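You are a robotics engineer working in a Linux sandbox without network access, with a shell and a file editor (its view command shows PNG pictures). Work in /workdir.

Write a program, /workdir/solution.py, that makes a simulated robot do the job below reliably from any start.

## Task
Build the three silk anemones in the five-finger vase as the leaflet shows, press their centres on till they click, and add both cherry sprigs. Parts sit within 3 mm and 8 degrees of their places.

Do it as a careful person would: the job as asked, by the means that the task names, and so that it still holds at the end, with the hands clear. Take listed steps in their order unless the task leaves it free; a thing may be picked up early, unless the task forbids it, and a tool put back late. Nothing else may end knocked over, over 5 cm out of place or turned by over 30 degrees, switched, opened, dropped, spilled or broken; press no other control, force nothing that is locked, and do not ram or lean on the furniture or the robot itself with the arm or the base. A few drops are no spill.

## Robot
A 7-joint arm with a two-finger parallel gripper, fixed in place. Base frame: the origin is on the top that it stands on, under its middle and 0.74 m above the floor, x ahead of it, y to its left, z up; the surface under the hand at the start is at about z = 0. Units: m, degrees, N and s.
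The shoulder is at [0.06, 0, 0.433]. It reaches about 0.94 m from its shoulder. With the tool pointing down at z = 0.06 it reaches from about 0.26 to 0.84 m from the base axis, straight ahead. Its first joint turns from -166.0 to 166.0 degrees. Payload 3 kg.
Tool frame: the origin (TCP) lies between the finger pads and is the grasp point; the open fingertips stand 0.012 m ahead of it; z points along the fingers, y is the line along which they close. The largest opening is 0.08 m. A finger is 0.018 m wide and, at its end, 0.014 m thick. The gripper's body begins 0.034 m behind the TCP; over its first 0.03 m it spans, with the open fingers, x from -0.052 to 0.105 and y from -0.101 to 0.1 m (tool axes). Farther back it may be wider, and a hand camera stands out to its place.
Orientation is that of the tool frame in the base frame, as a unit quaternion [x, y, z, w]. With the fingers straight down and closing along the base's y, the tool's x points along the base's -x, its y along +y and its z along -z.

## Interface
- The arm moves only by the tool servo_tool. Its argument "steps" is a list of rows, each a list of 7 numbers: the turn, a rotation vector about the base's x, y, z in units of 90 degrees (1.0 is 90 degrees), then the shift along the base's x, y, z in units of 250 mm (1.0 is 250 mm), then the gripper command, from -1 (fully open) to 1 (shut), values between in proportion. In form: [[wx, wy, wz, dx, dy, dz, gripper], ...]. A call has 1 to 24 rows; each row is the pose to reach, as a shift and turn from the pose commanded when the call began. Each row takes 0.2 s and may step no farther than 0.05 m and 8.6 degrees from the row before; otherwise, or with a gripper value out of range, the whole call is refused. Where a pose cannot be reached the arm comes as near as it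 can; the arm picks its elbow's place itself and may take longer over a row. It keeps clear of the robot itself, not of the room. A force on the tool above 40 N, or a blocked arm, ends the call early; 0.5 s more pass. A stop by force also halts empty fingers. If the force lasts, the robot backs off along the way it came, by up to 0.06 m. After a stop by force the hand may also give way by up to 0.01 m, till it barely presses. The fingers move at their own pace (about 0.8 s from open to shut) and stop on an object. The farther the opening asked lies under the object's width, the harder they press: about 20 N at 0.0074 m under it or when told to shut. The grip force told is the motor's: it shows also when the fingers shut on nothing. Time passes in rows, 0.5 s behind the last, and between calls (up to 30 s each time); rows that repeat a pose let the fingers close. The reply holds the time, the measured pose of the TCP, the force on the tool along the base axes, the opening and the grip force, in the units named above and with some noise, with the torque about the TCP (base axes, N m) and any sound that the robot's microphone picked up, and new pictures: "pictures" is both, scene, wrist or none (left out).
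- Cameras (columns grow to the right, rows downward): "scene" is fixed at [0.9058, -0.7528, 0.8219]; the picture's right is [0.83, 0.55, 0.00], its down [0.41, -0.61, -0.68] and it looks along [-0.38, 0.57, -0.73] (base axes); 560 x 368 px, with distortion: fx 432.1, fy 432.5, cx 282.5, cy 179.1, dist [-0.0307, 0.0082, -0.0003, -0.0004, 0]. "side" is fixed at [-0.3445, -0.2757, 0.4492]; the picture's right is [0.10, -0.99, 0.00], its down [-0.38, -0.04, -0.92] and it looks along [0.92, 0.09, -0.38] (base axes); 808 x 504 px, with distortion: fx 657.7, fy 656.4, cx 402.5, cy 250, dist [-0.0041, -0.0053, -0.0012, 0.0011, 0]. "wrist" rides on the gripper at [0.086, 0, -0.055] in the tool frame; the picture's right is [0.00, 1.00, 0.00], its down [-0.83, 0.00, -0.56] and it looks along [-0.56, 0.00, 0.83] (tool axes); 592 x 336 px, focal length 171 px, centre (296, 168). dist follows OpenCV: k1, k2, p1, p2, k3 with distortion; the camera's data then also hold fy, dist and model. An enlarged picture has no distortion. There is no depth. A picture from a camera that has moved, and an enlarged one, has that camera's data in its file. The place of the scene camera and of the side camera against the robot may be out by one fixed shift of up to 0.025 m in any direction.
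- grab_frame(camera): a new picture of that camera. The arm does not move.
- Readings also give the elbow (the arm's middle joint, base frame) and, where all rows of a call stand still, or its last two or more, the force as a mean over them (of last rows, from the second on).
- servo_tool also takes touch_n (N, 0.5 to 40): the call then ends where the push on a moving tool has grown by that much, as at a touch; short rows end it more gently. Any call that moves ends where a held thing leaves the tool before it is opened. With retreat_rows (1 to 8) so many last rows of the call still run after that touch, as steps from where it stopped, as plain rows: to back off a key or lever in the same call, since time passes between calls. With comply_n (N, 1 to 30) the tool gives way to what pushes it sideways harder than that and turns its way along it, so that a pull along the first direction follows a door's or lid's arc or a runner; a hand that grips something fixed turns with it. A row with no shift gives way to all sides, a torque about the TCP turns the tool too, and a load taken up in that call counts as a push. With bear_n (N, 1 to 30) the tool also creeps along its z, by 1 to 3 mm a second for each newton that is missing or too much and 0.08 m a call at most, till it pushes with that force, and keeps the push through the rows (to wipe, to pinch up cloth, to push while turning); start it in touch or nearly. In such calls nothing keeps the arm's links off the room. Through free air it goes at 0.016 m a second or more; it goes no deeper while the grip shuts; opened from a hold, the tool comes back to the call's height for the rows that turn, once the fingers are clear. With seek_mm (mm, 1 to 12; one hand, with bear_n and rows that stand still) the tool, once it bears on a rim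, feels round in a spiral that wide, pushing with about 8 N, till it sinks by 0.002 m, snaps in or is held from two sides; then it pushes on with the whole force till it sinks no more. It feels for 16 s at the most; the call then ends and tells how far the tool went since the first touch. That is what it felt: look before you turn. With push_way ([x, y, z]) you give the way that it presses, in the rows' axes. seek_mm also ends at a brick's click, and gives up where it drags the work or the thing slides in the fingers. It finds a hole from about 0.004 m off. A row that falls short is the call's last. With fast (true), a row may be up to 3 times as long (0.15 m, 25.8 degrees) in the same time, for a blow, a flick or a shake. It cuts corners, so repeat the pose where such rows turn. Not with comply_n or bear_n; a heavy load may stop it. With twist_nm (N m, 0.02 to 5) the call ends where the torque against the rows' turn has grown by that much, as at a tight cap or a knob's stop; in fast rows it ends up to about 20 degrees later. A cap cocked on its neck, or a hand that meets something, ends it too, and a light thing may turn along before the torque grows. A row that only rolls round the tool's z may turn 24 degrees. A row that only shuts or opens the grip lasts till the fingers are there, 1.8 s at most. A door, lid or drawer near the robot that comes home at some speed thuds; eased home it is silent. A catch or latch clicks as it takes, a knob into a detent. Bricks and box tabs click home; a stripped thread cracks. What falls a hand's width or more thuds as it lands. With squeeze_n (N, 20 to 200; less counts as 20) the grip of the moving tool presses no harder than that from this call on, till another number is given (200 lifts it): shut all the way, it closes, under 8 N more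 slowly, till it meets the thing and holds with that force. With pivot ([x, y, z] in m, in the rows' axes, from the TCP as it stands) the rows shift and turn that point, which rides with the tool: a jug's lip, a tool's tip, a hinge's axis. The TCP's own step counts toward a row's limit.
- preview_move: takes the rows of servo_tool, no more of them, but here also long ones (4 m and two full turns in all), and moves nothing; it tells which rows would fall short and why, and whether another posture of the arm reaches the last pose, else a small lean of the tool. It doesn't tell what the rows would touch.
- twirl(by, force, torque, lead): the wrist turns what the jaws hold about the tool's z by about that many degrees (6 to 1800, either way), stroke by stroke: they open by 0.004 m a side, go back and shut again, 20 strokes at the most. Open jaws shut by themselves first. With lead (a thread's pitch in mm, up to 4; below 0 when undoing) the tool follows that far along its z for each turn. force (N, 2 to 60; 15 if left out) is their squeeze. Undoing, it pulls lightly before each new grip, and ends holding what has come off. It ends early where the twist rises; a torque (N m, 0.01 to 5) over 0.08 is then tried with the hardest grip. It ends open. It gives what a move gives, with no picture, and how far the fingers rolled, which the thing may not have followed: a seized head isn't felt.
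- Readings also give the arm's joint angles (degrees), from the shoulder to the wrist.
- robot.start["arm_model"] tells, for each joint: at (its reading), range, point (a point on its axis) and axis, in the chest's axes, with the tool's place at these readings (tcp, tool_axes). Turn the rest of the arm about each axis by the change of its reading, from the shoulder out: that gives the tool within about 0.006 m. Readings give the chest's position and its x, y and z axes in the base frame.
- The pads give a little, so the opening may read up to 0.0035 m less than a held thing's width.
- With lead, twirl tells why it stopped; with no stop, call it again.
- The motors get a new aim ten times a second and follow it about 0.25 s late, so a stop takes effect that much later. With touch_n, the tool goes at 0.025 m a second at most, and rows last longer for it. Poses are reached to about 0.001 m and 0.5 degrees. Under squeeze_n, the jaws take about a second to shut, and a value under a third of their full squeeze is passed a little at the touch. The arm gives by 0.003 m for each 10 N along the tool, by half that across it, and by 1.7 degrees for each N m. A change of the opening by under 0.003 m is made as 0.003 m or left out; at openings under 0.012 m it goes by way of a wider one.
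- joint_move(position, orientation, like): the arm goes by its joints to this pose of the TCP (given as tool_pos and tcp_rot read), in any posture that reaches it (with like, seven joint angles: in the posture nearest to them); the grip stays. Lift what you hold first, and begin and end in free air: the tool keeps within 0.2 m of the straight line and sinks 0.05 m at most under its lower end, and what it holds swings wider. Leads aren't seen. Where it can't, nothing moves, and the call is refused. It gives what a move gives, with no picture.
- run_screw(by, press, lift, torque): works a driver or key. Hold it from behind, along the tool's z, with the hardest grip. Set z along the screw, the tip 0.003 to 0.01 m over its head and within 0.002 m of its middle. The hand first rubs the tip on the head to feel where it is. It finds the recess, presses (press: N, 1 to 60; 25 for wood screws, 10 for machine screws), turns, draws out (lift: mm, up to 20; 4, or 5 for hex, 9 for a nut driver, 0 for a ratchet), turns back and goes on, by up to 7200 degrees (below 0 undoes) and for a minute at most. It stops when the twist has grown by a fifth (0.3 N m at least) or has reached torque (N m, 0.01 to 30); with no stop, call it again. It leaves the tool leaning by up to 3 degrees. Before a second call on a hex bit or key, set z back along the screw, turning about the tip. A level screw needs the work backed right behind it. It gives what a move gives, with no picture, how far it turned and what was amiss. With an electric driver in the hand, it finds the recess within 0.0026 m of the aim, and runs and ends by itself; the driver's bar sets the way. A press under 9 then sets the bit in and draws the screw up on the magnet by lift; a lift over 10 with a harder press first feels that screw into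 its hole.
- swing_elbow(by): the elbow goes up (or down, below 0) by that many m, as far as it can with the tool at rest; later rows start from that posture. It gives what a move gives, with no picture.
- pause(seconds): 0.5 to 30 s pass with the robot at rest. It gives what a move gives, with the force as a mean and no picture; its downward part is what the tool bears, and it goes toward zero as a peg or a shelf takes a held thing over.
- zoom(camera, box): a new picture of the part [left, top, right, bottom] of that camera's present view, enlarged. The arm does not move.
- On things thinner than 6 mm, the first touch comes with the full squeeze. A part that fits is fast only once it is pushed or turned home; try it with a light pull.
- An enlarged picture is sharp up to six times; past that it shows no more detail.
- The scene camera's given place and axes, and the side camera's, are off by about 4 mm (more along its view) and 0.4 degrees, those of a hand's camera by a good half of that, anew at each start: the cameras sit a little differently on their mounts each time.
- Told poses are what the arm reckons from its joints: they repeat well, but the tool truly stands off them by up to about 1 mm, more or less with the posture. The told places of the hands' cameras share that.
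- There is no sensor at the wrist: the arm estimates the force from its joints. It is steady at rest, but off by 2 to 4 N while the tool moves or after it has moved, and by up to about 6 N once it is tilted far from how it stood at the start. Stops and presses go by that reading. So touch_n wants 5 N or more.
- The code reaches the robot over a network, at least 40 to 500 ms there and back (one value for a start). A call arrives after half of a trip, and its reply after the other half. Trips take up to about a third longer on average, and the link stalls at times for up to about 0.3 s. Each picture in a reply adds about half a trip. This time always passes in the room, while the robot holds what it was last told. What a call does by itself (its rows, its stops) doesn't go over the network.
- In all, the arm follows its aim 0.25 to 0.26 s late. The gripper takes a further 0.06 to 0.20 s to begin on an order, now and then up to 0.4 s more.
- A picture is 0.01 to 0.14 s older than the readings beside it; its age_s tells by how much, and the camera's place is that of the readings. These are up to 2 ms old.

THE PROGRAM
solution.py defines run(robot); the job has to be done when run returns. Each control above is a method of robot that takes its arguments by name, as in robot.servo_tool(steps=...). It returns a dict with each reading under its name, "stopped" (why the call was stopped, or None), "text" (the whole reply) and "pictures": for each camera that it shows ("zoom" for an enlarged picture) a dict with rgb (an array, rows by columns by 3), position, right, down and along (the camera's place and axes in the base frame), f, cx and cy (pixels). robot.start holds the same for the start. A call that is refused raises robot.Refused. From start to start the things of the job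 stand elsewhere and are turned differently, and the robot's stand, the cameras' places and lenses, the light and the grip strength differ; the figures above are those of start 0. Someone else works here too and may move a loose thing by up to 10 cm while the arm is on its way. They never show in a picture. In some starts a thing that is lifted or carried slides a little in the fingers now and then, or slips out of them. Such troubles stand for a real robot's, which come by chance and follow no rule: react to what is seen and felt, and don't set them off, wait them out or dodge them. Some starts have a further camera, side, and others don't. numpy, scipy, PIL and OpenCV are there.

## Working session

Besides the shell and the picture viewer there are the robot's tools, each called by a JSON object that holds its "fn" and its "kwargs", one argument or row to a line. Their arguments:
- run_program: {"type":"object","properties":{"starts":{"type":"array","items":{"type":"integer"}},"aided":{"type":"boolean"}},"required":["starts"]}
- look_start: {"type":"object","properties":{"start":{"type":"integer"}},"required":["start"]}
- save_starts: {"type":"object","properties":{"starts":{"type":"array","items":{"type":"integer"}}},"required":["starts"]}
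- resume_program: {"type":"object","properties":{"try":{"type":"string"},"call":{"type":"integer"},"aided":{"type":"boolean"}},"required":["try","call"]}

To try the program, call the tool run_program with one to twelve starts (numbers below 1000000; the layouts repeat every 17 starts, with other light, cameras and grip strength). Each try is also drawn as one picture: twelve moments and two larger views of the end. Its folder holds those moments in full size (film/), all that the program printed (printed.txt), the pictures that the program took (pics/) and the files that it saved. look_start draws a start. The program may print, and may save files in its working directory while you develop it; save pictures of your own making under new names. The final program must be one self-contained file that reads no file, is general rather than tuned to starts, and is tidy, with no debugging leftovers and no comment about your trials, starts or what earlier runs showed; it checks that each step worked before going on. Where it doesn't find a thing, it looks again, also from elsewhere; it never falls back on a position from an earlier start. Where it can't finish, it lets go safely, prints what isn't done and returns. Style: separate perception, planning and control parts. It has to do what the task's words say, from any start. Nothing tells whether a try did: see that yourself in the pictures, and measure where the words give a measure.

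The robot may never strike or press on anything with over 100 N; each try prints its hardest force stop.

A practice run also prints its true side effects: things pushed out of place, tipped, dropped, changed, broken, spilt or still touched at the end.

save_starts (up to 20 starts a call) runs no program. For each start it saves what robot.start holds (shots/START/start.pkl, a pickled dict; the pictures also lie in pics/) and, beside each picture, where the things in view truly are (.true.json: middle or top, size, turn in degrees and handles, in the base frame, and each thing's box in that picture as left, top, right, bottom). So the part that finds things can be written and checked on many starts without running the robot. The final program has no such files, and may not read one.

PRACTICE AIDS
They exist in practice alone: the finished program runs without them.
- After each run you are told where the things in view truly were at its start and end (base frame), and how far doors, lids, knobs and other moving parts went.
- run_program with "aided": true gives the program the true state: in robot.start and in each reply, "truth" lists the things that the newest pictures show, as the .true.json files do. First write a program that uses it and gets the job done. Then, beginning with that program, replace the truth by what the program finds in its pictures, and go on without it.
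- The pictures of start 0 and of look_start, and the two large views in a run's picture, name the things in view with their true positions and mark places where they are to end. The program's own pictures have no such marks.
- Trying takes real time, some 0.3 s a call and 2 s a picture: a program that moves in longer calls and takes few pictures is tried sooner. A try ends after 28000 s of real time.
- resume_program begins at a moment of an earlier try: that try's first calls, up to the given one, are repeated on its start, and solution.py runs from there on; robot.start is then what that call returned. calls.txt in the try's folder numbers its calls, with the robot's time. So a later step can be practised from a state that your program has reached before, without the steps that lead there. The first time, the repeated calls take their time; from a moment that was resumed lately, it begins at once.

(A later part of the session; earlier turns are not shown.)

{"fn": "run_program", "kwargs": {
  "starts": [201,202,203,204,205,206,207,208,209,210,211,212],
  "aided": true
}}

```text
start 201: the program ran to its end; ended at 1164 s after 726 calls; force stops 0; side effects: none; picture: runs/081_start201/film.png
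truly, at the start (base frame, m): five-finger vase middle [0.393, -0.195, 0.04], turned -180.0 degrees; short flower stem middle [0.064, -0.153, 0.065], turned -6.0 degrees; calyx middle [-0.019, -0.188, 0.005], turned 17.0 degrees; large petal ring middle [0.403, -0.397, 0.009], turned -15.0 degrees; small petal ring middle [0.716, -0.272, 0.008], turned -37.0 degrees; long flower stem middle [0.195, -0.167, 0.083], turned -6.0 degrees; calyx middle [0.394, -0.096, 0.005], turned 112.0 degrees; large petal ring middle [0.831, -0.208, 0.009], turned 25.0 degrees; small petal ring middle [0.556, -0.246, 0.008], turned -12.0 degrees; short flower stem middle [0.108, -0.157, 0.065], turned -6.0 degrees; calyx middle [0.271, -0.408, 0.005], turned 153.0 degrees; large petal ring middle [0.559, -0.361, 0.009], turned 108.0 degrees; small petal ring middle [0.748, -0.403, 0.008], turned -32.0 degrees; cherry blossom sprig middle [0.239, -0.171, 0.063], turned -6.0 degrees; cherry blossom sprig middle [0.152, -0.162, 0.063], turned -6.0 degrees; flower centre middle [0.188, -0.034, 0.01], turned 127.0 degrees
truly, at the end (base frame, m): five-finger vase middle [0.393, -0.195, 0.04], turned -180.0 degrees; short flower stem middle [0.301, -0.195, 0.106], turned 67.0 degrees; calyx middle [0.394, -0.195, 0.182], turned 62.0 degrees; large petal ring middle [0.285, -0.195, 0.155], turned 14.0 degrees; small petal ring middle [0.285, -0.196, 0.158], turned -9.0 degrees; long flower stem middle [0.393, -0.195, 0.126], turned 14.0 degrees; calyx middle [0.497, -0.195, 0.142], turned 115.0 degrees; large petal ring middle [0.393, -0.195, 0.196], turned 115.0 degrees; small petal ring middle [0.393, -0.195, 0.199], turned -53.0 degrees; short flower stem middle [0.486, -0.195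, 0.106], turned -5.0 degrees; calyx middle [0.289, -0.195, 0.142], turned 180.0 degrees; large petal ring middle [0.501, -0.195, 0.155], turned 115.0 degrees; small petal ring middle [0.502, -0.194, 0.158], turned 4.0 degrees; cherry blossom sprig middle [0.439, -0.195, 0.105], turned 177.0 degrees; cherry blossom sprig middle [0.347, -0.195, 0.105], turned 90.0 degrees; flower centre middle [0.503, -0.194, 0.165], turned -111.0 degrees
Done: three anemones and two sprigs stand in the vase.

start 202: the program ran to its end; ended at 844 s after 633 calls; force stops 0; side effects: none; picture: runs/081_start202/film.png
truly, at the start (base frame, m): five-finger vase middle [0.518, -0.197, 0.04], turned 92.0 degrees; short flower stem middle [0.202, -0.087, 0.065], turned -2.0 degrees; calyx middle [0.204, -0.268, 0.005], turned -54.0 degrees; large petal ring middle [0.804, -0.042, 0.009], turned 76.0 degrees; small petal ring middle [0.784, -0.195, 0.008], turned -163.0 degrees; long flower stem middle [0.334, -0.091, 0.083], turned -2.0 degrees; calyx middle [0.17, -0.323, 0.005], turned 99.0 degrees; large petal ring middle [0.701, -0.308, 0.009], turned -153.0 degrees; small petal ring middle [0.613, -0.296, 0.008], turned 94.0 degrees; short flower stem middle [0.246, -0.088, 0.065], turned -2.0 degrees; calyx middle [0.449, -0.021, 0.005], turned -33.0 degrees; large petal ring middle [0.64, -0.103, 0.009], turned -134.0 degrees; small petal ring middle [0.83, -0.128, 0.008], turned 2.0 degrees; cherry blossom sprig middle [0.378, -0.092, 0.063], turned -2.0 degrees; cherry blossom sprig middle [0.29, -0.089, 0.063], turned -2.0 degrees; flower centre middle [0.343, -0.23, 0.01], turned 26.0 degrees
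truly, at the end (base frame, m): five-finger vase middle [0.518, -0.197, 0.04], turned 92.0 degrees; short flower stem middle [0.514, -0.105, 0.106], turned -13.0 degrees; calyx middle [0.517, -0.198, 0.182], turned -50.0 degrees; large petal ring middle [0.522, -0.305, 0.156], turned 35.0 degrees; small petal ring middle [0.522, -0.305, 0.159], turned 170.0 degrees; long flower stem middle [0.517, -0.197, 0.126], turned -31.0 degrees; calyx middle [0.513, -0.094, 0.142], turned -171.0 degrees; large petal ring middle [0.518, -0.197, 0.196], turned -143.0 degrees; small petal ring middle [0.518, -0.198, 0.199], turned 83.0 degrees; short flower stem middle [0.521, -0.29, 0.106], turned -15.0 degrees; calyx middle [0.522, -0.301, 0.142], turned -91.0 degrees; large petal ring middle [0.513, -0.09, 0.156], turned -165.0 degrees; small petal ring middle [0.513, -0.09, 0.159], turned 41.0 degrees; cherry blossom sprig middle [0.52, -0.244, 0.105], turned -120.0 degrees; cherry blossom sprig middle [0.516, -0.151, 0.105], turned 90.0 degrees; flower centre middle [0.522, -0.307, 0.165], turned 16.0 degrees
Done: three anemones and two sprigs stand in the vase.

start 203: the program ran to its end; ended at 864 s after 647 calls; force stops 0; side effects: none; picture: runs/081_start203/film.png
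truly, at the start (base frame, m): five-finger vase middle [0.485, 0.23, 0.04], turned -128.0 degrees; short flower stem middle [0.178, 0.106, 0.065], turned 41.0 degrees; calyx middle [0.291, 0.369, 0.005], turned 99.0 degrees; large petal ring middle [0.752, 0.411, 0.009], turned 48.0 degrees; small petal ring middle [0.684, 0.273, 0.008], turned -66.0 degrees; long flower stem middle [0.277, 0.193, 0.083], turned 41.0 degrees; calyx middle [0.314, 0.052, 0.005], turned -118.0 degrees; large petal ring middle [0.365, 0.296, 0.009], turned 8.0 degrees; small petal ring middle [0.612, 0.161, 0.008], turned 47.0 degrees; short flower stem middle [0.211, 0.135, 0.065], turned 41.0 degrees; calyx middle [0.308, -0.071, 0.005], turned 52.0 degrees; large petal ring middle [0.613, 0.506, 0.009], turned 91.0 degrees; small petal ring middle [0.58, 0.382, 0.008], turned -7.0 degrees; cherry blossom sprig middle [0.311, 0.222, 0.063], turned 41.0 degrees; cherry blossom sprig middle [0.244, 0.164, 0.063], turned 41.0 degrees; flower centre middle [0.475, 0.099, 0.01], turned -149.0 degrees
truly, at the end (base frame, m): five-finger vase middle [0.485, 0.23, 0.04], turned -128.0 degrees; short flower stem middle [0.543, 0.303, 0.106], turned 21.0 degrees; calyx middle [0.421, 0.148, 0.142], turned 123.0 degrees; large petal ring middle [0.418, 0.145, 0.155], turned -69.0 degrees; small petal ring middle [0.418, 0.144, 0.158], turned 12.0 degrees; long flower stem middle [0.485, 0.23, 0.126], turned -10.0 degrees; calyx middle [0.55, 0.312, 0.142], turned -107.0 degrees; large petal ring middle [0.486, 0.23, 0.196], turned 8.0 degrees; small petal ring middle [0.486, 0.23, 0.199], turned 57.0 degrees; short flower stem middle [0.428, 0.157, 0.106], turned 21.0 degrees; calyx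 middle [0.486, 0.23, 0.182], turned 88.0 degrees; large petal ring middle [0.552, 0.315, 0.155], turned 52.0 degrees; small petal ring middle [0.553, 0.316, 0.158], turned -127.0 degrees; cherry blossom sprig middle [0.457, 0.194, 0.105], turned 53.0 degrees; cherry blossom sprig middle [0.514, 0.266, 0.105], turned 22.0 degrees; flower centre middle [0.485, 0.23, 0.206], turned -100.0 degrees
Done: three anemones and two sprigs stand in the vase.

start 204: the program ran to its end; ended at 979 s after 660 calls; force stops 0; side effects: none; picture: runs/081_start204/film.png
truly, at the start (base frame, m): five-finger vase middle [0.414, -0.091, 0.04], turned 113.0 degrees; short flower stem middle [0.116, -0.239, 0.065], turned -5.0 degrees; calyx middle [0.28, -0.115, 0.005], turned -140.0 degrees; large petal ring middle [0.663, -0.184, 0.009], turned -86.0 degrees; small petal ring middle [0.807, -0.299, 0.008], turned -158.0 degrees; long flower stem middle [0.247, -0.25, 0.083], turned -5.0 degrees; calyx middle [0.473, -0.255, 0.005], turned -57.0 degrees; large petal ring middle [0.787, -0.162, 0.009], turned 142.0 degrees; small petal ring middle [0.585, -0.229, 0.008], turned 93.0 degrees; short flower stem middle [0.16, -0.243, 0.065], turned -5.0 degrees; calyx middle [0.35, -0.257, 0.005], turned 139.0 degrees; large petal ring middle [0.692, -0.359, 0.009], turned 139.0 degrees; small petal ring middle [0.496, -0.336, 0.008], turned 37.0 degrees; cherry blossom sprig middle [0.291, -0.254, 0.063], turned -5.0 degrees; cherry blossom sprig middle [0.203, -0.247, 0.063], turned -5.0 degrees; flower centre middle [0.53, -0.238, 0.01], turned 74.0 degrees
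truly, at the end (base frame, m): five-finger vase middle [0.414, -0.091, 0.04], turned 113.0 degrees; short flower stem middle [0.378, -0.005, 0.106], turned 60.0 degrees; calyx middle [0.454, -0.186, 0.142], turned -100.0 degrees; large petal ring middle [0.455, -0.19, 0.156], turned -108.0 degrees; small petal ring middle [0.456, -0.19, 0.158], turned -169.0 degrees; long flower stem middle [0.414, -0.09, 0.126], turned 16.0 degrees; calyx middle [0.374, 0.005, 0.142], turned 78.0 degrees; large petal ring middle [0.414, -0.091, 0.196], turned 131.0 degrees; small petal ring middle [0.415, -0.09, 0.199], turned 78.0 degrees; short flower stem middle [0.45, -0.176, 0.106], turned 5.0 degrees; calyx middle [0.414, -0.09, 0.182], turned 89.0 degrees; large petal ring middle [0.372, 0.009, 0.155], turned 160.0 degrees; small petal ring middle [0.372, 0.009, 0.158], turned 66.0 degrees; cherry blossom sprig middle [0.432, -0.133, 0.106], turned -46.0 degrees; cherry blossom sprig middle [0.396, -0.048, 0.105], turned 139.0 degrees; flower centre middle [0.372, 0.011, 0.165], turned 83.0 degrees
Done: three anemones and two sprigs stand in the vase.

start 205: the program ran to its end; ended at 996 s after 694 calls; force stops 0; side effects: none; picture: runs/081_start205/film.png
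truly, at the start (base frame, m): five-finger vase middle [0.527, -0.178, 0.04], turned 122.0 degrees; short flower stem middle [0.84, -0.119, 0.065], turned 180.0 degrees; calyx middle [0.826, -0.023, 0.005], turned 94.0 degrees; large petal ring middle [0.206, -0.119, 0.009], turned 138.0 degrees; small petal ring middle [0.374, 0.048, 0.008], turned 127.0 degrees; long flower stem middle [0.708, -0.119, 0.083], turned 180.0 degrees; calyx middle [0.82, -0.178, 0.005], turned 41.0 degrees; large petal ring middle [0.197, 0.006, 0.009], turned -102.0 degrees; small petal ring middle [0.552, 0.063, 0.008], turned -147.0 degrees; short flower stem middle [0.796, -0.119, 0.065], turned 180.0 degrees; calyx middle [0.562, -0.024, 0.005], turned -31.0 degrees; large petal ring middle [0.327, -0.071, 0.009], turned -178.0 degrees; small petal ring middle [0.291, 0.007, 0.008], turned -23.0 degrees; cherry blossom sprig middle [0.664, -0.119, 0.063], turned 180.0 degrees; cherry blossom sprig middle [0.752, -0.119, 0.063], turned 180.0 degrees; flower centre middle [0.783, 0.047, 0.01], turned -27.0 degrees
truly, at the end (base frame, m): five-finger vase middle [0.527, -0.178, 0.04], turned 122.0 degrees; short flower stem middle [0.478, -0.099, 0.106], turned -89.0 degrees; calyx middle [0.472, -0.089, 0.142], turned 101.0 degrees; large petal ring middle [0.584, -0.27, 0.155], turned -134.0 degrees; small petal ring middle [0.585, -0.27, 0.158], turned 82.0 degrees; long flower stem middle [0.527, -0.178, 0.126], turned 139.0 degrees; large petal ring middle [0.527, -0.178, 0.196], turned -110.0 degrees; small petal ring middle [0.527, -0.178, 0.199], turned -176.0 degrees; short flower stem middle [0.576, -0.257, 0.106], turned 122.0 degrees; calyx middle [0.582, -0.267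, 0.142], turned -59.0 degrees; large petal ring middle [0.47, -0.086, 0.155], turned 132.0 degrees; small petal ring middle [0.469, -0.085, 0.158], turned -107.0 degrees; cherry blossom sprig middle [0.551, -0.217, 0.106], turned -159.0 degrees; cherry blossom sprig middle [0.503, -0.139, 0.105], turned 92.0 degrees; flower centre middle [0.469, -0.084, 0.165], turned -34.0 degrees; flower centre middle [0.585, -0.272, 0.165], turned 55.0 degrees
Done: three anemones and two sprigs stand in the vase.

start 206: the program ran to its end; ended at 1079 s after 679 calls; force stops 0; side effects: none; picture: runs/081_start206/film.png
truly, at the start (base frame, m): five-finger vase middle [0.394, -0.279, 0.04], turned -91.0 degrees; short flower stem middle [0.103, -0.203, 0.065], turned -3.0 degrees; calyx middle [0.229, -0.283, 0.005], turned 49.0 degrees; large petal ring middle [0.532, -0.12, 0.009], turned -122.0 degrees; small petal ring middle [0.597, -0.25, 0.008], turned 172.0 degrees; long flower stem middle [0.235, -0.21, 0.083], turned -3.0 degrees; calyx middle [0.13, -0.344, 0.005], turned -156.0 degrees; large petal ring middle [0.726, -0.169, 0.009], turned -130.0 degrees; small petal ring middle [0.732, -0.269, 0.008], turned -138.0 degrees; short flower stem middle [0.147, -0.205, 0.065], turned -3.0 degrees; calyx middle [0.185, -0.002, 0.005], turned 78.0 degrees; large petal ring middle [0.407, -0.093, 0.009], turned 93.0 degrees; small petal ring middle [0.515, -0.341, 0.008], turned 140.0 degrees; cherry blossom sprig middle [0.279, -0.212, 0.063], turned -3.0 degrees; cherry blossom sprig middle [0.191, -0.208, 0.063], turned -3.0 degrees; flower centre middle [0.49, -0.239, 0.01], turned -149.0 degrees
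truly, at the end (base frame, m): five-finger vase middle [0.394, -0.279, 0.04], turned -91.0 degrees; short flower stem middle [0.396, -0.186, 0.106], turned 34.0 degrees; calyx middle [0.394, -0.278, 0.182], turned 65.0 degrees; large petal ring middle [0.392, -0.386, 0.156], turned -172.0 degrees; small petal ring middle [0.392, -0.387, 0.158], turned 145.0 degrees; long flower stem middle [0.394, -0.279, 0.126], turned -4.0 degrees; calyx middle [0.396, -0.175, 0.142], turned 173.0 degrees; large petal ring middle [0.394, -0.279, 0.196], turned -160.0 degrees; small petal ring middle [0.395, -0.278, 0.199], turned 172.0 degrees; short flower stem middle [0.392, -0.371, 0.106], turned -13.0 degrees; calyx middle [0.392, -0.382, 0.142], turned 178.0 degrees; large petal ring middle [0.396, -0.171, 0.155], turned -76.0 degrees; small petal ring middle [0.396, -0.171, 0.158], turned 100.0 degrees; cherry blossom sprig middle [0.393, -0.325, 0.105], turned -29.0 degrees; cherry blossom sprig middle [0.395, -0.232, 0.105], turned 119.0 degrees; flower centre middle [0.394, -0.279, 0.206], turned 151.0 degrees
Done: three anemones and two sprigs stand in the vase.

start 207: the program ran to its end; ended at 966 s after 732 calls; force stops 0; side effects: none; picture: runs/081_start207/film.png
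truly, at the start (base frame, m): five-finger vase middle [0.451, -0.011, 0.04], turned 95.0 degrees; short flower stem middle [0.177, -0.204, 0.065], turned 20.0 degrees; calyx middle [0.298, -0.323, 0.005], turned -109.0 degrees; large petal ring middle [0.776, -0.167, 0.009], turned -113.0 degrees; small petal ring middle [0.55, -0.08, 0.008], turned 34.0 degrees; long flower stem middle [0.301, -0.159, 0.083], turned 20.0 degrees; calyx middle [0.349, -0.073, 0.005], turned 171.0 degrees; large petal ring middle [0.551, -0.211, 0.009], turned -157.0 degrees; small petal ring middle [0.424, -0.167, 0.008], turned 7.0 degrees; short flower stem middle [0.218, -0.189, 0.065], turned 20.0 degrees; calyx middle [0.207, -0.267, 0.005], turned -12.0 degrees; large petal ring middle [0.387, -0.312, 0.009], turned -149.0 degrees; small petal ring middle [0.637, -0.308, 0.008], turned -49.0 degrees; cherry blossom sprig middle [0.342, -0.144, 0.063], turned 20.0 degrees; cherry blossom sprig middle [0.259, -0.174, 0.063], turned 20.0 degrees; flower centre middle [0.326, 0.001, 0.01], turned -124.0 degrees
truly, at the end (base frame, m): five-finger vase middle [0.451, -0.011, 0.04], turned 95.0 degrees; short flower stem middle [0.442, 0.082, 0.106], turned 35.0 degrees; calyx middle [0.461, -0.114, 0.142], turned -100.0 degrees; large petal ring middle [0.461, -0.119, 0.155], turned -136.0 degrees; small petal ring middle [0.462, -0.119, 0.158], turned 41.0 degrees; long flower stem middle [0.451, -0.011, 0.126], turned 23.0 degrees; calyx middle [0.452, -0.011, 0.182], turned 151.0 degrees; large petal ring middle [0.451, -0.011, 0.196], turned 135.0 degrees; small petal ring middle [0.452, -0.01, 0.199], turned 68.0 degrees; short flower stem middle [0.46, -0.103, 0.106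], turned 5.0 degrees; calyx middle [0.441, 0.093, 0.142], turned 83.0 degrees; large petal ring middle [0.441, 0.097, 0.155], turned -51.0 degrees; small petal ring middle [0.441, 0.098, 0.158], turned 6.0 degrees; cherry blossom sprig middle [0.455, -0.056, 0.105], turned -1.0 degrees; cherry blossom sprig middle [0.447, 0.036, 0.105], turned 127.0 degrees; flower centre middle [0.451, -0.011, 0.206], turned -95.0 degrees
Done: three anemones and two sprigs stand in the vase.

start 208: the program ran to its end; ended at 919 s after 665 calls; force stops 0; side effects: none; picture: runs/081_start208/film.png
truly, at the start (base frame, m): five-finger vase middle [0.524, 0.069, 0.04], turned -89.0 degrees; short flower stem middle [0.234, 0.014, 0.065], turned 0.0 degrees; calyx middle [0.334, 0.136, 0.005], turned -132.0 degrees; large petal ring middle [0.53, -0.134, 0.009], turned 62.0 degrees; small petal ring middle [0.797, 0.07, 0.008], turned -19.0 degrees; long flower stem middle [0.366, 0.014, 0.083], turned 0.0 degrees; calyx middle [0.401, -0.047, 0.005], turned 44.0 degrees; large petal ring middle [0.741, -0.072, 0.009], turned -73.0 degrees; small petal ring middle [0.635, -0.186, 0.008], turned -16.0 degrees; short flower stem middle [0.278, 0.014, 0.065], turned 0.0 degrees; calyx middle [0.242, -0.127, 0.005], turned 87.0 degrees; large petal ring middle [0.884, -0.168, 0.009], turned -155.0 degrees; small petal ring middle [0.866, 0.02, 0.008], turned -88.0 degrees; cherry blossom sprig middle [0.41, 0.014, 0.063], turned 0.0 degrees; cherry blossom sprig middle [0.322, 0.014, 0.063], turned 0.0 degrees; flower centre middle [0.391, -0.098, 0.01], turned 17.0 degrees
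truly, at the end (base frame, m): five-finger vase middle [0.524, 0.069, 0.04], turned -89.0 degrees; short flower stem middle [0.522, 0.162, 0.106], turned -39.0 degrees; large petal ring middle [0.525, -0.038, 0.155], turned 40.0 degrees; small petal ring middle [0.525, -0.039, 0.158], turned -58.0 degrees; long flower stem middle [0.523, 0.069, 0.126], turned -18.0 degrees; calyx middle [0.524, 0.069, 0.182], turned -37.0 degrees; large petal ring middle [0.524, 0.07, 0.196], turned -63.0 degrees; small petal ring middle [0.524, 0.069, 0.199], turned 15.0 degrees; short flower stem middle [0.525, -0.023, 0.106], turned 7.0 degrees; calyx middle [0.521, 0.173, 0.142], turned 119.0 degrees; large petal ring middle [0.522, 0.177, 0.156], turned -98.0 degrees; small petal ring middle [0.521, 0.177, 0.159], turned -35.0 degrees; cherry blossom sprig middle [0.524, 0.023, 0.105], turned -58.0 degrees; cherry blossom sprig middle [0.523, 0.115, 0.106], turned 68.0 degrees; flower centre middle [0.525, -0.04, 0.165], turned 5.0 degrees; flower centre middle [0.522, 0.179, 0.165], turned 173.0 degrees
Done: three anemones and two sprigs stand in the vase.

start 209: the program ran to its end; ended at 952 s after 771 calls; force stops 0; side effects: none; picture: runs/081_start209/film.png
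truly, at the start (base frame, m): five-finger vase middle [0.572, 0.391, 0.04], turned -49.0 degrees; short flower stem middle [0.181, 0.083, 0.065], turned 30.0 degrees; calyx middle [0.318, 0.044, 0.005], turned 102.0 degrees; large petal ring middle [0.689, 0.421, 0.009], turned -98.0 degrees; small petal ring middle [0.686, 0.248, 0.008], turned -158.0 degrees; long flower stem middle [0.296, 0.148, 0.083], turned 30.0 degrees; calyx middle [0.44, 0.047, 0.005], turned -94.0 degrees; large petal ring middle [0.579, 0.541, 0.009], turned -59.0 degrees; small petal ring middle [0.338, 0.278, 0.008], turned 43.0 degrees; short flower stem middle [0.22, 0.104, 0.065], turned 30.0 degrees; calyx middle [0.299, 0.334, 0.005], turned -136.0 degrees; large petal ring middle [0.61, 0.2, 0.009], turned 40.0 degrees; small petal ring middle [0.782, 0.344, 0.008], turned 53.0 degrees; cherry blossom sprig middle [0.334, 0.169, 0.063], turned 30.0 degrees; cherry blossom sprig middle [0.258, 0.126, 0.063], turned 30.0 degrees; flower centre middle [0.327, -0.09, 0.01], turned -104.0 degrees
truly, at the end (base frame, m): five-finger vase middle [0.572, 0.391, 0.04], turned -49.0 degrees; short flower stem middle [0.511, 0.46, 0.106], turned 27.0 degrees; calyx middle [0.572, 0.391, 0.182], turned 151.0 degrees; large petal ring middle [0.643, 0.311, 0.156], turned -117.0 degrees; small petal ring middle [0.643, 0.309, 0.158], turned -146.0 degrees; long flower stem middle [0.572, 0.391, 0.126], turned 26.0 degrees; calyx middle [0.503, 0.468, 0.142], turned -26.0 degrees; large petal ring middle [0.572, 0.391, 0.196], turned -79.0 degrees; small petal ring middle [0.572, 0.391, 0.199], turned 12.0 degrees; short flower stem middle [0.633, 0.321, 0.106], turned 58.0 degrees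; calyx middle [0.64, 0.313, 0.142], turned -174.0 degrees; large petal ring middle [0.501, 0.471, 0.156], turned 78.0 degrees; small petal ring middle [0.501, 0.472, 0.158], turned 131.0 degrees; cherry blossom sprig middle [0.602, 0.356, 0.105], turned 7.0 degrees; cherry blossom sprig middle [0.542, 0.426, 0.105], turned 101.0 degrees; flower centre middle [0.572, 0.391, 0.206], turned -40.0 degrees
Done: three anemones and two sprigs stand in the vase.

start 210: the program ran to its end; ended at 857 s after 647 calls; force stops 0; side effects: none; picture: runs/081_start210/film.png
truly, at the start (base frame, m): five-finger vase middle [0.36, -0.308, 0.04], turned -93.0 degrees; short flower stem middle [-0.067, -0.206, 0.065], turned 7.0 degrees; calyx middle [0.306, -0.056, 0.005], turned -26.0 degrees; large petal ring middle [0.62, -0.384, 0.009], turned 157.0 degrees; small petal ring middle [0.702, -0.188, 0.008], turned 69.0 degrees; long flower stem middle [0.064, -0.189, 0.083], turned 7.0 degrees; calyx middle [-0.16, -0.267, 0.005], turned -148.0 degrees; large petal ring middle [0.557, -0.27, 0.009], turned -47.0 degrees; small petal ring middle [0.202, -0.333, 0.008], turned -43.0 degrees; short flower stem middle [-0.023, -0.2, 0.065], turned 7.0 degrees; calyx middle [0.129, -0.357, 0.005], turned 97.0 degrees; large petal ring middle [0.196, -0.216, 0.009], turned -28.0 degrees; small petal ring middle [0.759, -0.309, 0.008], turned -6.0 degrees; cherry blossom sprig middle [0.108, -0.183, 0.063], turned 7.0 degrees; cherry blossom sprig middle [0.021, -0.194, 0.063], turned 7.0 degrees; flower centre middle [0.186, -0.085, 0.01], turned 162.0 degrees
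truly, at the end (base frame, m): five-finger vase middle [0.36, -0.308, 0.04], turned -93.0 degrees; short flower stem middle [0.355, -0.4, 0.106], turned 101.0 degrees; calyx middle [0.36, -0.308, 0.182], turned -74.0 degrees; large petal ring middle [0.354, -0.415, 0.156], turned 119.0 degrees; small petal ring middle [0.354, -0.416, 0.158], turned 16.0 degrees; long flower stem middle [0.36, -0.308, 0.126], turned 39.0 degrees; calyx middle [0.366, -0.204, 0.142], turned -113.0 degrees; large petal ring middle [0.36, -0.308, 0.196], turned -98.0 degrees; small petal ring middle [0.36, -0.308, 0.199], turned -34.0 degrees; short flower stem middle [0.366, -0.216, 0.106], turned 118.0 degrees; calyx middle [0.354, -0.412, 0.142], turned 103.0 degrees; large petal ring middle [0.366, -0.2, 0.155], turned -47.0 degrees; small petal ring middle [0.367, -0.199, 0.158], turned 61.0 degrees; cherry blossom sprig middle [0.363, -0.262, 0.105], turned 147.0 degrees; cherry blossom sprig middle [0.358, -0.354, 0.105], turned 49.0 degrees; flower centre middle [0.36, -0.308, 0.206], turned 93.0 degrees
Done: three anemones and two sprigs stand in the vase.

start 211: the program ran to its end; ended at 1061 s after 752 calls; force stops 0; side effects: none; picture: runs/081_start211/film.png
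truly, at the start (base frame, m): five-finger vase middle [0.379, -0.204, 0.04], turned 11.0 degrees; short flower stem middle [0.028, -0.207, 0.065], turned 5.0 degrees; calyx middle [0.217, -0.377, 0.005], turned 62.0 degrees; large petal ring middle [0.55, -0.301, 0.009], turned 158.0 degrees; small petal ring middle [0.43, -0.317, 0.008], turned -92.0 degrees; long flower stem middle [0.159, -0.195, 0.083], turned 5.0 degrees; calyx middle [0.532, -0.215, 0.005], turned 90.0 degrees; large petal ring middle [0.819, -0.333, 0.009], turned 98.0 degrees; small petal ring middle [0.709, -0.339, 0.008], turned -122.0 degrees; short flower stem middle [0.071, -0.203, 0.065], turned 5.0 degrees; calyx middle [0.228, -0.303, 0.005], turned -101.0 degrees; large petal ring middle [0.456, -0.09, 0.009], turned -132.0 degrees; small petal ring middle [0.673, -0.132, 0.008], turned 64.0 degrees; cherry blossom sprig middle [0.203, -0.191, 0.063], turned 5.0 degrees; cherry blossom sprig middle [0.115, -0.199, 0.063], turned 5.0 degrees; flower centre middle [0.234, -0.064, 0.01], turned 138.0 degrees
truly, at the end (base frame, m): five-finger vase middle [0.379, -0.204, 0.04], turned 11.0 degrees; short flower stem middle [0.288, -0.221, 0.106], turned 116.0 degrees; calyx middle [0.277, -0.223, 0.142], turned 113.0 degrees; large petal ring middle [0.274, -0.224, 0.156], turned 138.0 degrees; small petal ring middle [0.273, -0.224, 0.158], turned -54.0 degrees; long flower stem middle [0.379, -0.204, 0.126], turned 26.0 degrees; calyx middle [0.379, -0.204, 0.182], turned 48.0 degrees; large petal ring middle [0.379, -0.204, 0.196], turned -59.0 degrees; small petal ring middle [0.379, -0.204, 0.199], turned -131.0 degrees; short flower stem middle [0.47, -0.187, 0.106],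 turned 130.0 degrees; calyx middle [0.481, -0.184, 0.142], turned -93.0 degrees; large petal ring middle [0.485, -0.183, 0.155], turned -58.0 degrees; small petal ring middle [0.486, -0.183, 0.158], turned 72.0 degrees; cherry blossom sprig middle [0.424, -0.195, 0.105], turned 131.0 degrees; cherry blossom sprig middle [0.333, -0.213, 0.105], turned -19.0 degrees; flower centre middle [0.379, -0.204, 0.206], turned 107.0 degrees
Done: three anemones and two sprigs stand in the vase.

start 212: the program ran to its end; ended at 1012 s after 670 calls; force stops 0; side effects: none; picture: runs/081_start212/film.png
truly, at the start (base frame, m): five-finger vase middle [0.46, -0.08, 0.04], turned 13.0 degrees; short flower stem middle [0.186, 0.076, 0.065], turned -10.0 degrees; calyx middle [0.308, -0.212, 0.005], turned -22.0 degrees; large petal ring middle [0.696, -0.239, 0.009], turned -39.0 degrees; small petal ring middle [0.648, -0.141, 0.008], turned -94.0 degrees; long flower stem middle [0.316, 0.053, 0.083], turned -10.0 degrees; calyx middle [0.102, -0.146, 0.005], turned -22.0 degrees; large petal ring middle [0.644, -0.022, 0.009], turned 116.0 degrees; small petal ring middle [0.59, -0.227, 0.008], turned -52.0 degrees; short flower stem middle [0.23, 0.068, 0.065], turned -10.0 degrees; calyx middle [0.185, -0.189, 0.005], turned 167.0 degrees; large petal ring middle [0.456, -0.24, 0.009], turned 122.0 degrees; small petal ring middle [0.794, -0.255, 0.008], turned -44.0 degrees; cherry blossom sprig middle [0.359, 0.045, 0.063], turned -10.0 degrees; cherry blossom sprig middle [0.273, 0.061, 0.063], turned -10.0 degrees; flower centre middle [0.375, -0.174, 0.01], turned -166.0 degrees
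truly, at the end (base frame, m): five-finger vase middle [0.46, -0.08, 0.04], turned 13.0 degrees; short flower stem middle [0.55, -0.059, 0.106], turned -26.0 degrees; calyx middle [0.359, -0.105, 0.142], turned 17.0 degrees; large petal ring middle [0.355, -0.106, 0.155], turned -41.0 degrees; small petal ring middle [0.354, -0.106, 0.158], turned 174.0 degrees; long flower stem middle [0.46, -0.08, 0.126], turned -40.0 degrees; calyx middle [0.461, -0.081, 0.182], turned 38.0 degrees; large petal ring middle [0.461, -0.08, 0.196], turned 106.0 degrees; small petal ring middle [0.461, -0.08, 0.199], turned -22.0 degrees; short flower stem middle [0.37, -0.102, 0.106], turned -47.0 degrees; calyx middle [0.561, -0.056, 0.142], turned -148.0 degrees; large petal ring middle [0.565, -0.055, 0.155], turned 110.0 degrees; small petal ring middle [0.566, -0.055, 0.158], turned -15.0 degrees; cherry blossom sprig middle [0.415, -0.092, 0.105], turned -137.0 degrees; cherry blossom sprig middle [0.505, -0.07, 0.105], turned -17.0 degrees; flower centre middle [0.567, -0.055, 0.165], turned -119.0 degrees
Done: three anemones and two sprigs stand in the vase.
```

```bash
cd /workdir; ls runs | tail -15; python3 dev/rep.py 81 | cut -c1-500 | head -80
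```

```text
078_start118
079_start160
080_start182
081_start201
081_start202
081_start203
081_start204
081_start205
081_start206
081_start207
081_start208
081_start209
081_start210
081_start211
081_start212
081_start201  
  2 long stem green: [36] set_down centre; [51] find dark centre [0.41 0. 0.01]; [66] FALLEN centre (array([406.48, 4.78, 10.15]), array([0., 0., 1.]));
  2 small ring white: [461] slid 12.4 w 42.9 held [-7.19 0.57 16.75] [ 0.05 -0.04 -1. ]; [461] bring Trouble no way to put the white small ring in place; [461] set_down white small ring; [472] ~ stopped in row 3: the held thing left the tool F [-1.7 0.4 -0.5]; [477] find white small ring [ 0.62 -0.26 0.02]; [487] FALLEN small ring (array([ 633.47, -261.71, 8. ]), array([0., 0., 1.]));
  1 sprig pink: [651] elbow swung 0.086 0.045 [-32. 18. -9. 165. 142. 4. 48.] [-95. 7. 55. 170. 128. -8. 62.];
  low: <genexpr><pin[77]0.36 <genexpr><pin[77]0.37 <genexpr><pin[112]0.32 <genexpr><pin[112]0.33 at[137]0.00 at[137]0.00 at[137]0.00 at[137]0.00 at[137]0.00 at[137]0.00 at[137]0.00 at[137]0.00 at[137]0.00 at[137]0.00 at[140]0.00 at[140]0.00 at[140]0.00 at[140]0.00 at[140]0.00 at[140]0.00 at[140]0.00 at[140]0.00 at[140]0.00 at[140]0.00
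081_start202  
  0 short stem green: [72] elbow swung 0.091 0.044 [ 17. 18. -35. 164. 28. 36. -197.] [ 22. 4. -47. 168. 8. 42. -183.; [86] slid 4.8 w 4.8 held [57.36 -0.03 92.03] [-0.53 -0. -0.85];
  4 short stem green: [123] slid 6.5 w 4.8 held [73.56 -0.31 79.69] [-0.68 0. -0.73];
  low: at[126]0.27
081_start203  
  0 short stem green: [59] posture off [ 61. 1. -25. 155. 1. 39. -70.] [-30. -0. 30. -0. -1. 0. 1.]; [60] posture off [ 82. 1. -39. 170. 2. 39. 0.] [-48. -0. 47. -0. -1. -0. 0.];
081_start204  
  4 calyx green: [168] pick Missing the calyx isn't where it should be; [168] find green calyx [ 0.47 -0.25 0.01]; [180] FALLEN calyx (array([ 391.63, -236. , 5. ]), array([0., 0., 1.]));
  low: at[40]0.01 at[41]0.00 at[42]0.00
081_start205  
  2 large ring white: [306] set_down white large ring; [342] find white large ring [ 0.5 -0.36 0.01]; [355] FALLEN large ring (array([ 503.74, -360.6 , 9. ]), array([0., 0., 1.]));
  1 sprig pink: [643] slid 4.3 w 16.8 held [ 1.7 3. 111.12] [-0.02 -0.02 -1. ];
  low: at[69]0.00
081_start206  
  2 long stem green: [37] set_down calyx; [54] find green calyx [ 0.65 -0.08 0.01]; [62] FALLEN calyx (array([653.98, -78.75, 5. ]), array([0., 0., 1.]));
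  3 sprig pink: [661] posture off [-85. -0. 42. 158. -10. 48. -9.] [ 30. -0. -30. 0. 0. 0. -0.];
  low: <genexpr><pin[70]0.30
081_start207  
  0 short stem green: [76] slid 4.6 w 4.6 held [57.1 0.95 92.41] [-0.53 -0. -0.85];
  4 short stem green: [111] slid 4.6 w 4.8 held [57.18 1.14 92.75] [-0.53 -0. -0.85];
  2 large ring white: [321] slid 12.3 w 56.0 held [-0.55 3.43 13.56] [-0.09 -0.16 -0.98];
  4 small ring blue: [379] ~ stopped: the held thing left the tool F [-1.6 0.6 -0.6]; [380] check_hold Missing the blue small ring isn't where it should be; [380] find blue small ring [ 0.64 -0.27 0.06]; [388] FALLEN small ring (array([ 638.67, -288.85, 8. ]), array([0., 0., 1.])); [422] still_holds false; [423] insert false; [425] slid 11.3 w 41.6 held [-0.93 -4.04 17.03] [-0.01 0.24 -0.97]; [425] bring Trouble no way to put the blue small ring in place; [425] set_down blue small ring; [444] fi
  4 centre dark: [611] posture off [-20. 1. 39. 153. -30. 34. 76.] [ 34. -0. -33. 0. 1. -0. -1.];
081_start208  
  2 small ring white: [422] pick Missing the white small ring isn't where it should be; [422] find white small ring [ 0.63 -0.19 0.01]; [430] FALLEN small ring (array([ 686.36, -227.35, 8. ]), array([0., 0., 1.]));
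  low: at[90]0.02 <genexpr><pin[119]0.41 at[130]0.25
081_start209  
  2 long stem green: [38] set_down red large ring; [53] find red large ring [0.48 0.27 0.01]; [61] FALLEN large ring (array([477.58, 271.34, 9. ]), array([0., 0., 1.]));
  4 short stem green: [167] slid 4.7 w 4.7 held [84.7 0.5 66.89] [-0.79 -0.01 -0.62];
  0 small ring red: [425] still_holds false; [426] insert false; [426] bring Trouble no way to put the red small ring in place; [426] set_down red small ring; [440] find red small ring [0.48 0.24 0.01]; [448] FALLEN small ring (array([483.83, 251.51, 8. ]), array([0., 0., 1.]));
  4 centre dark: [635] insert false;
  low: still_held[86]0.22
081_start210  
  4 short stem green: [116] slid 4.2 w 4.6 held [72.43 0.9 80.78] [-0.67 -0. -0.75];
  3 sprig pink: [630] slid 4.8 w 17.8 held [75.96 -2.37 85.13] [-0.67 0.01 -0.74];
081_start211  
  0 short stem green: [76] slid 8.6 w 4.6 held [74.68 -0.58 78.49] [-0.69 0. -0.72];
  4 short stem green: [104] ~ stopped: the held thing left the tool F [-0.9 -3.5 1.1]; [105] check_hold Missing the short stem isn't where it should be; [105] find green short stem [ 0.12 -0.28 0.05]; [116] FALLEN short stem (array([ 199.89, -295.72, 7.76]), array([-0.99, 0.13, -0.03])); [126] set_down short stem; [144] find green short stem [ 0.63 -0.18 0.01]; [156] FALLEN short stem (array([ 627.17, -181.17, 5.98]), array([-0.25, 0.97, 0.03]));
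  4 large ring blue: [352] sees_home false; [353] release false; [353] place Trouble the blue large ring doesn't go on; [353] set_down blue large ring; [366] find blue large ring [ 0.58 -0.26 0.01]; [375] FALLEN large ring (array([ 586.5 , -260.36, 9. ]), array([0., 0., 1.]));
  0 centre dark: [580] elbow swung 0.08 0.032 [-96. -24. 56. 172. 71. 32. -25.] [-98. -9. 60. 169. 75. 19. -30.]; [582] elbow swung 0.103 0.04 [-99. -4. 60. 168. 75. 15. -32.] [-95. -23. 55. 172. 70. 32. -25.];
  1 sprig pink: [688] slid 5.5 w 16.9 held [76.54 -0.35 84.43] [-0.67 0. -0.74]; [698] elbow swung 0.097 0.045 [-113. 16. 56. 158. 68. 38. -163.] [-116. -1. 58. 160. 71. 54. -16; [700] sees_home false; [701] release Missing the sprig isn't where it should be;
  3 sprig pink: [732] slid 7.8 w 16.9 held [91.38 0.66 68.25] [-0.8 -0. -0.6]; [744] sees_home false; [745] release Missing the sprig isn't where it should be;
  low: at[34]0.36 at[35]0.41 sits_home<sees_home[82]0.17 <genexpr><pin[90]0.35
081_start212  
  0 short stem green: [74] slid 4.3 w 4.6 held [72.74 0.15 81.93] [-0.66 -0. -0.75];
  4 short stem green: [115] slid 7.7 w 5.0 held [86.31 0.05 65.12] [-0.8 -0. -0.6];
  0 small ring red: [356] bring Trouble no way to put the red small ring in place; [356] set_down red small ring; [371] find red small ring [0.63 0.04 0.01]; [380] FALLEN small ring (array([630.4 , 40.12, 8. ]), array([0., 0., 1.]));
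```

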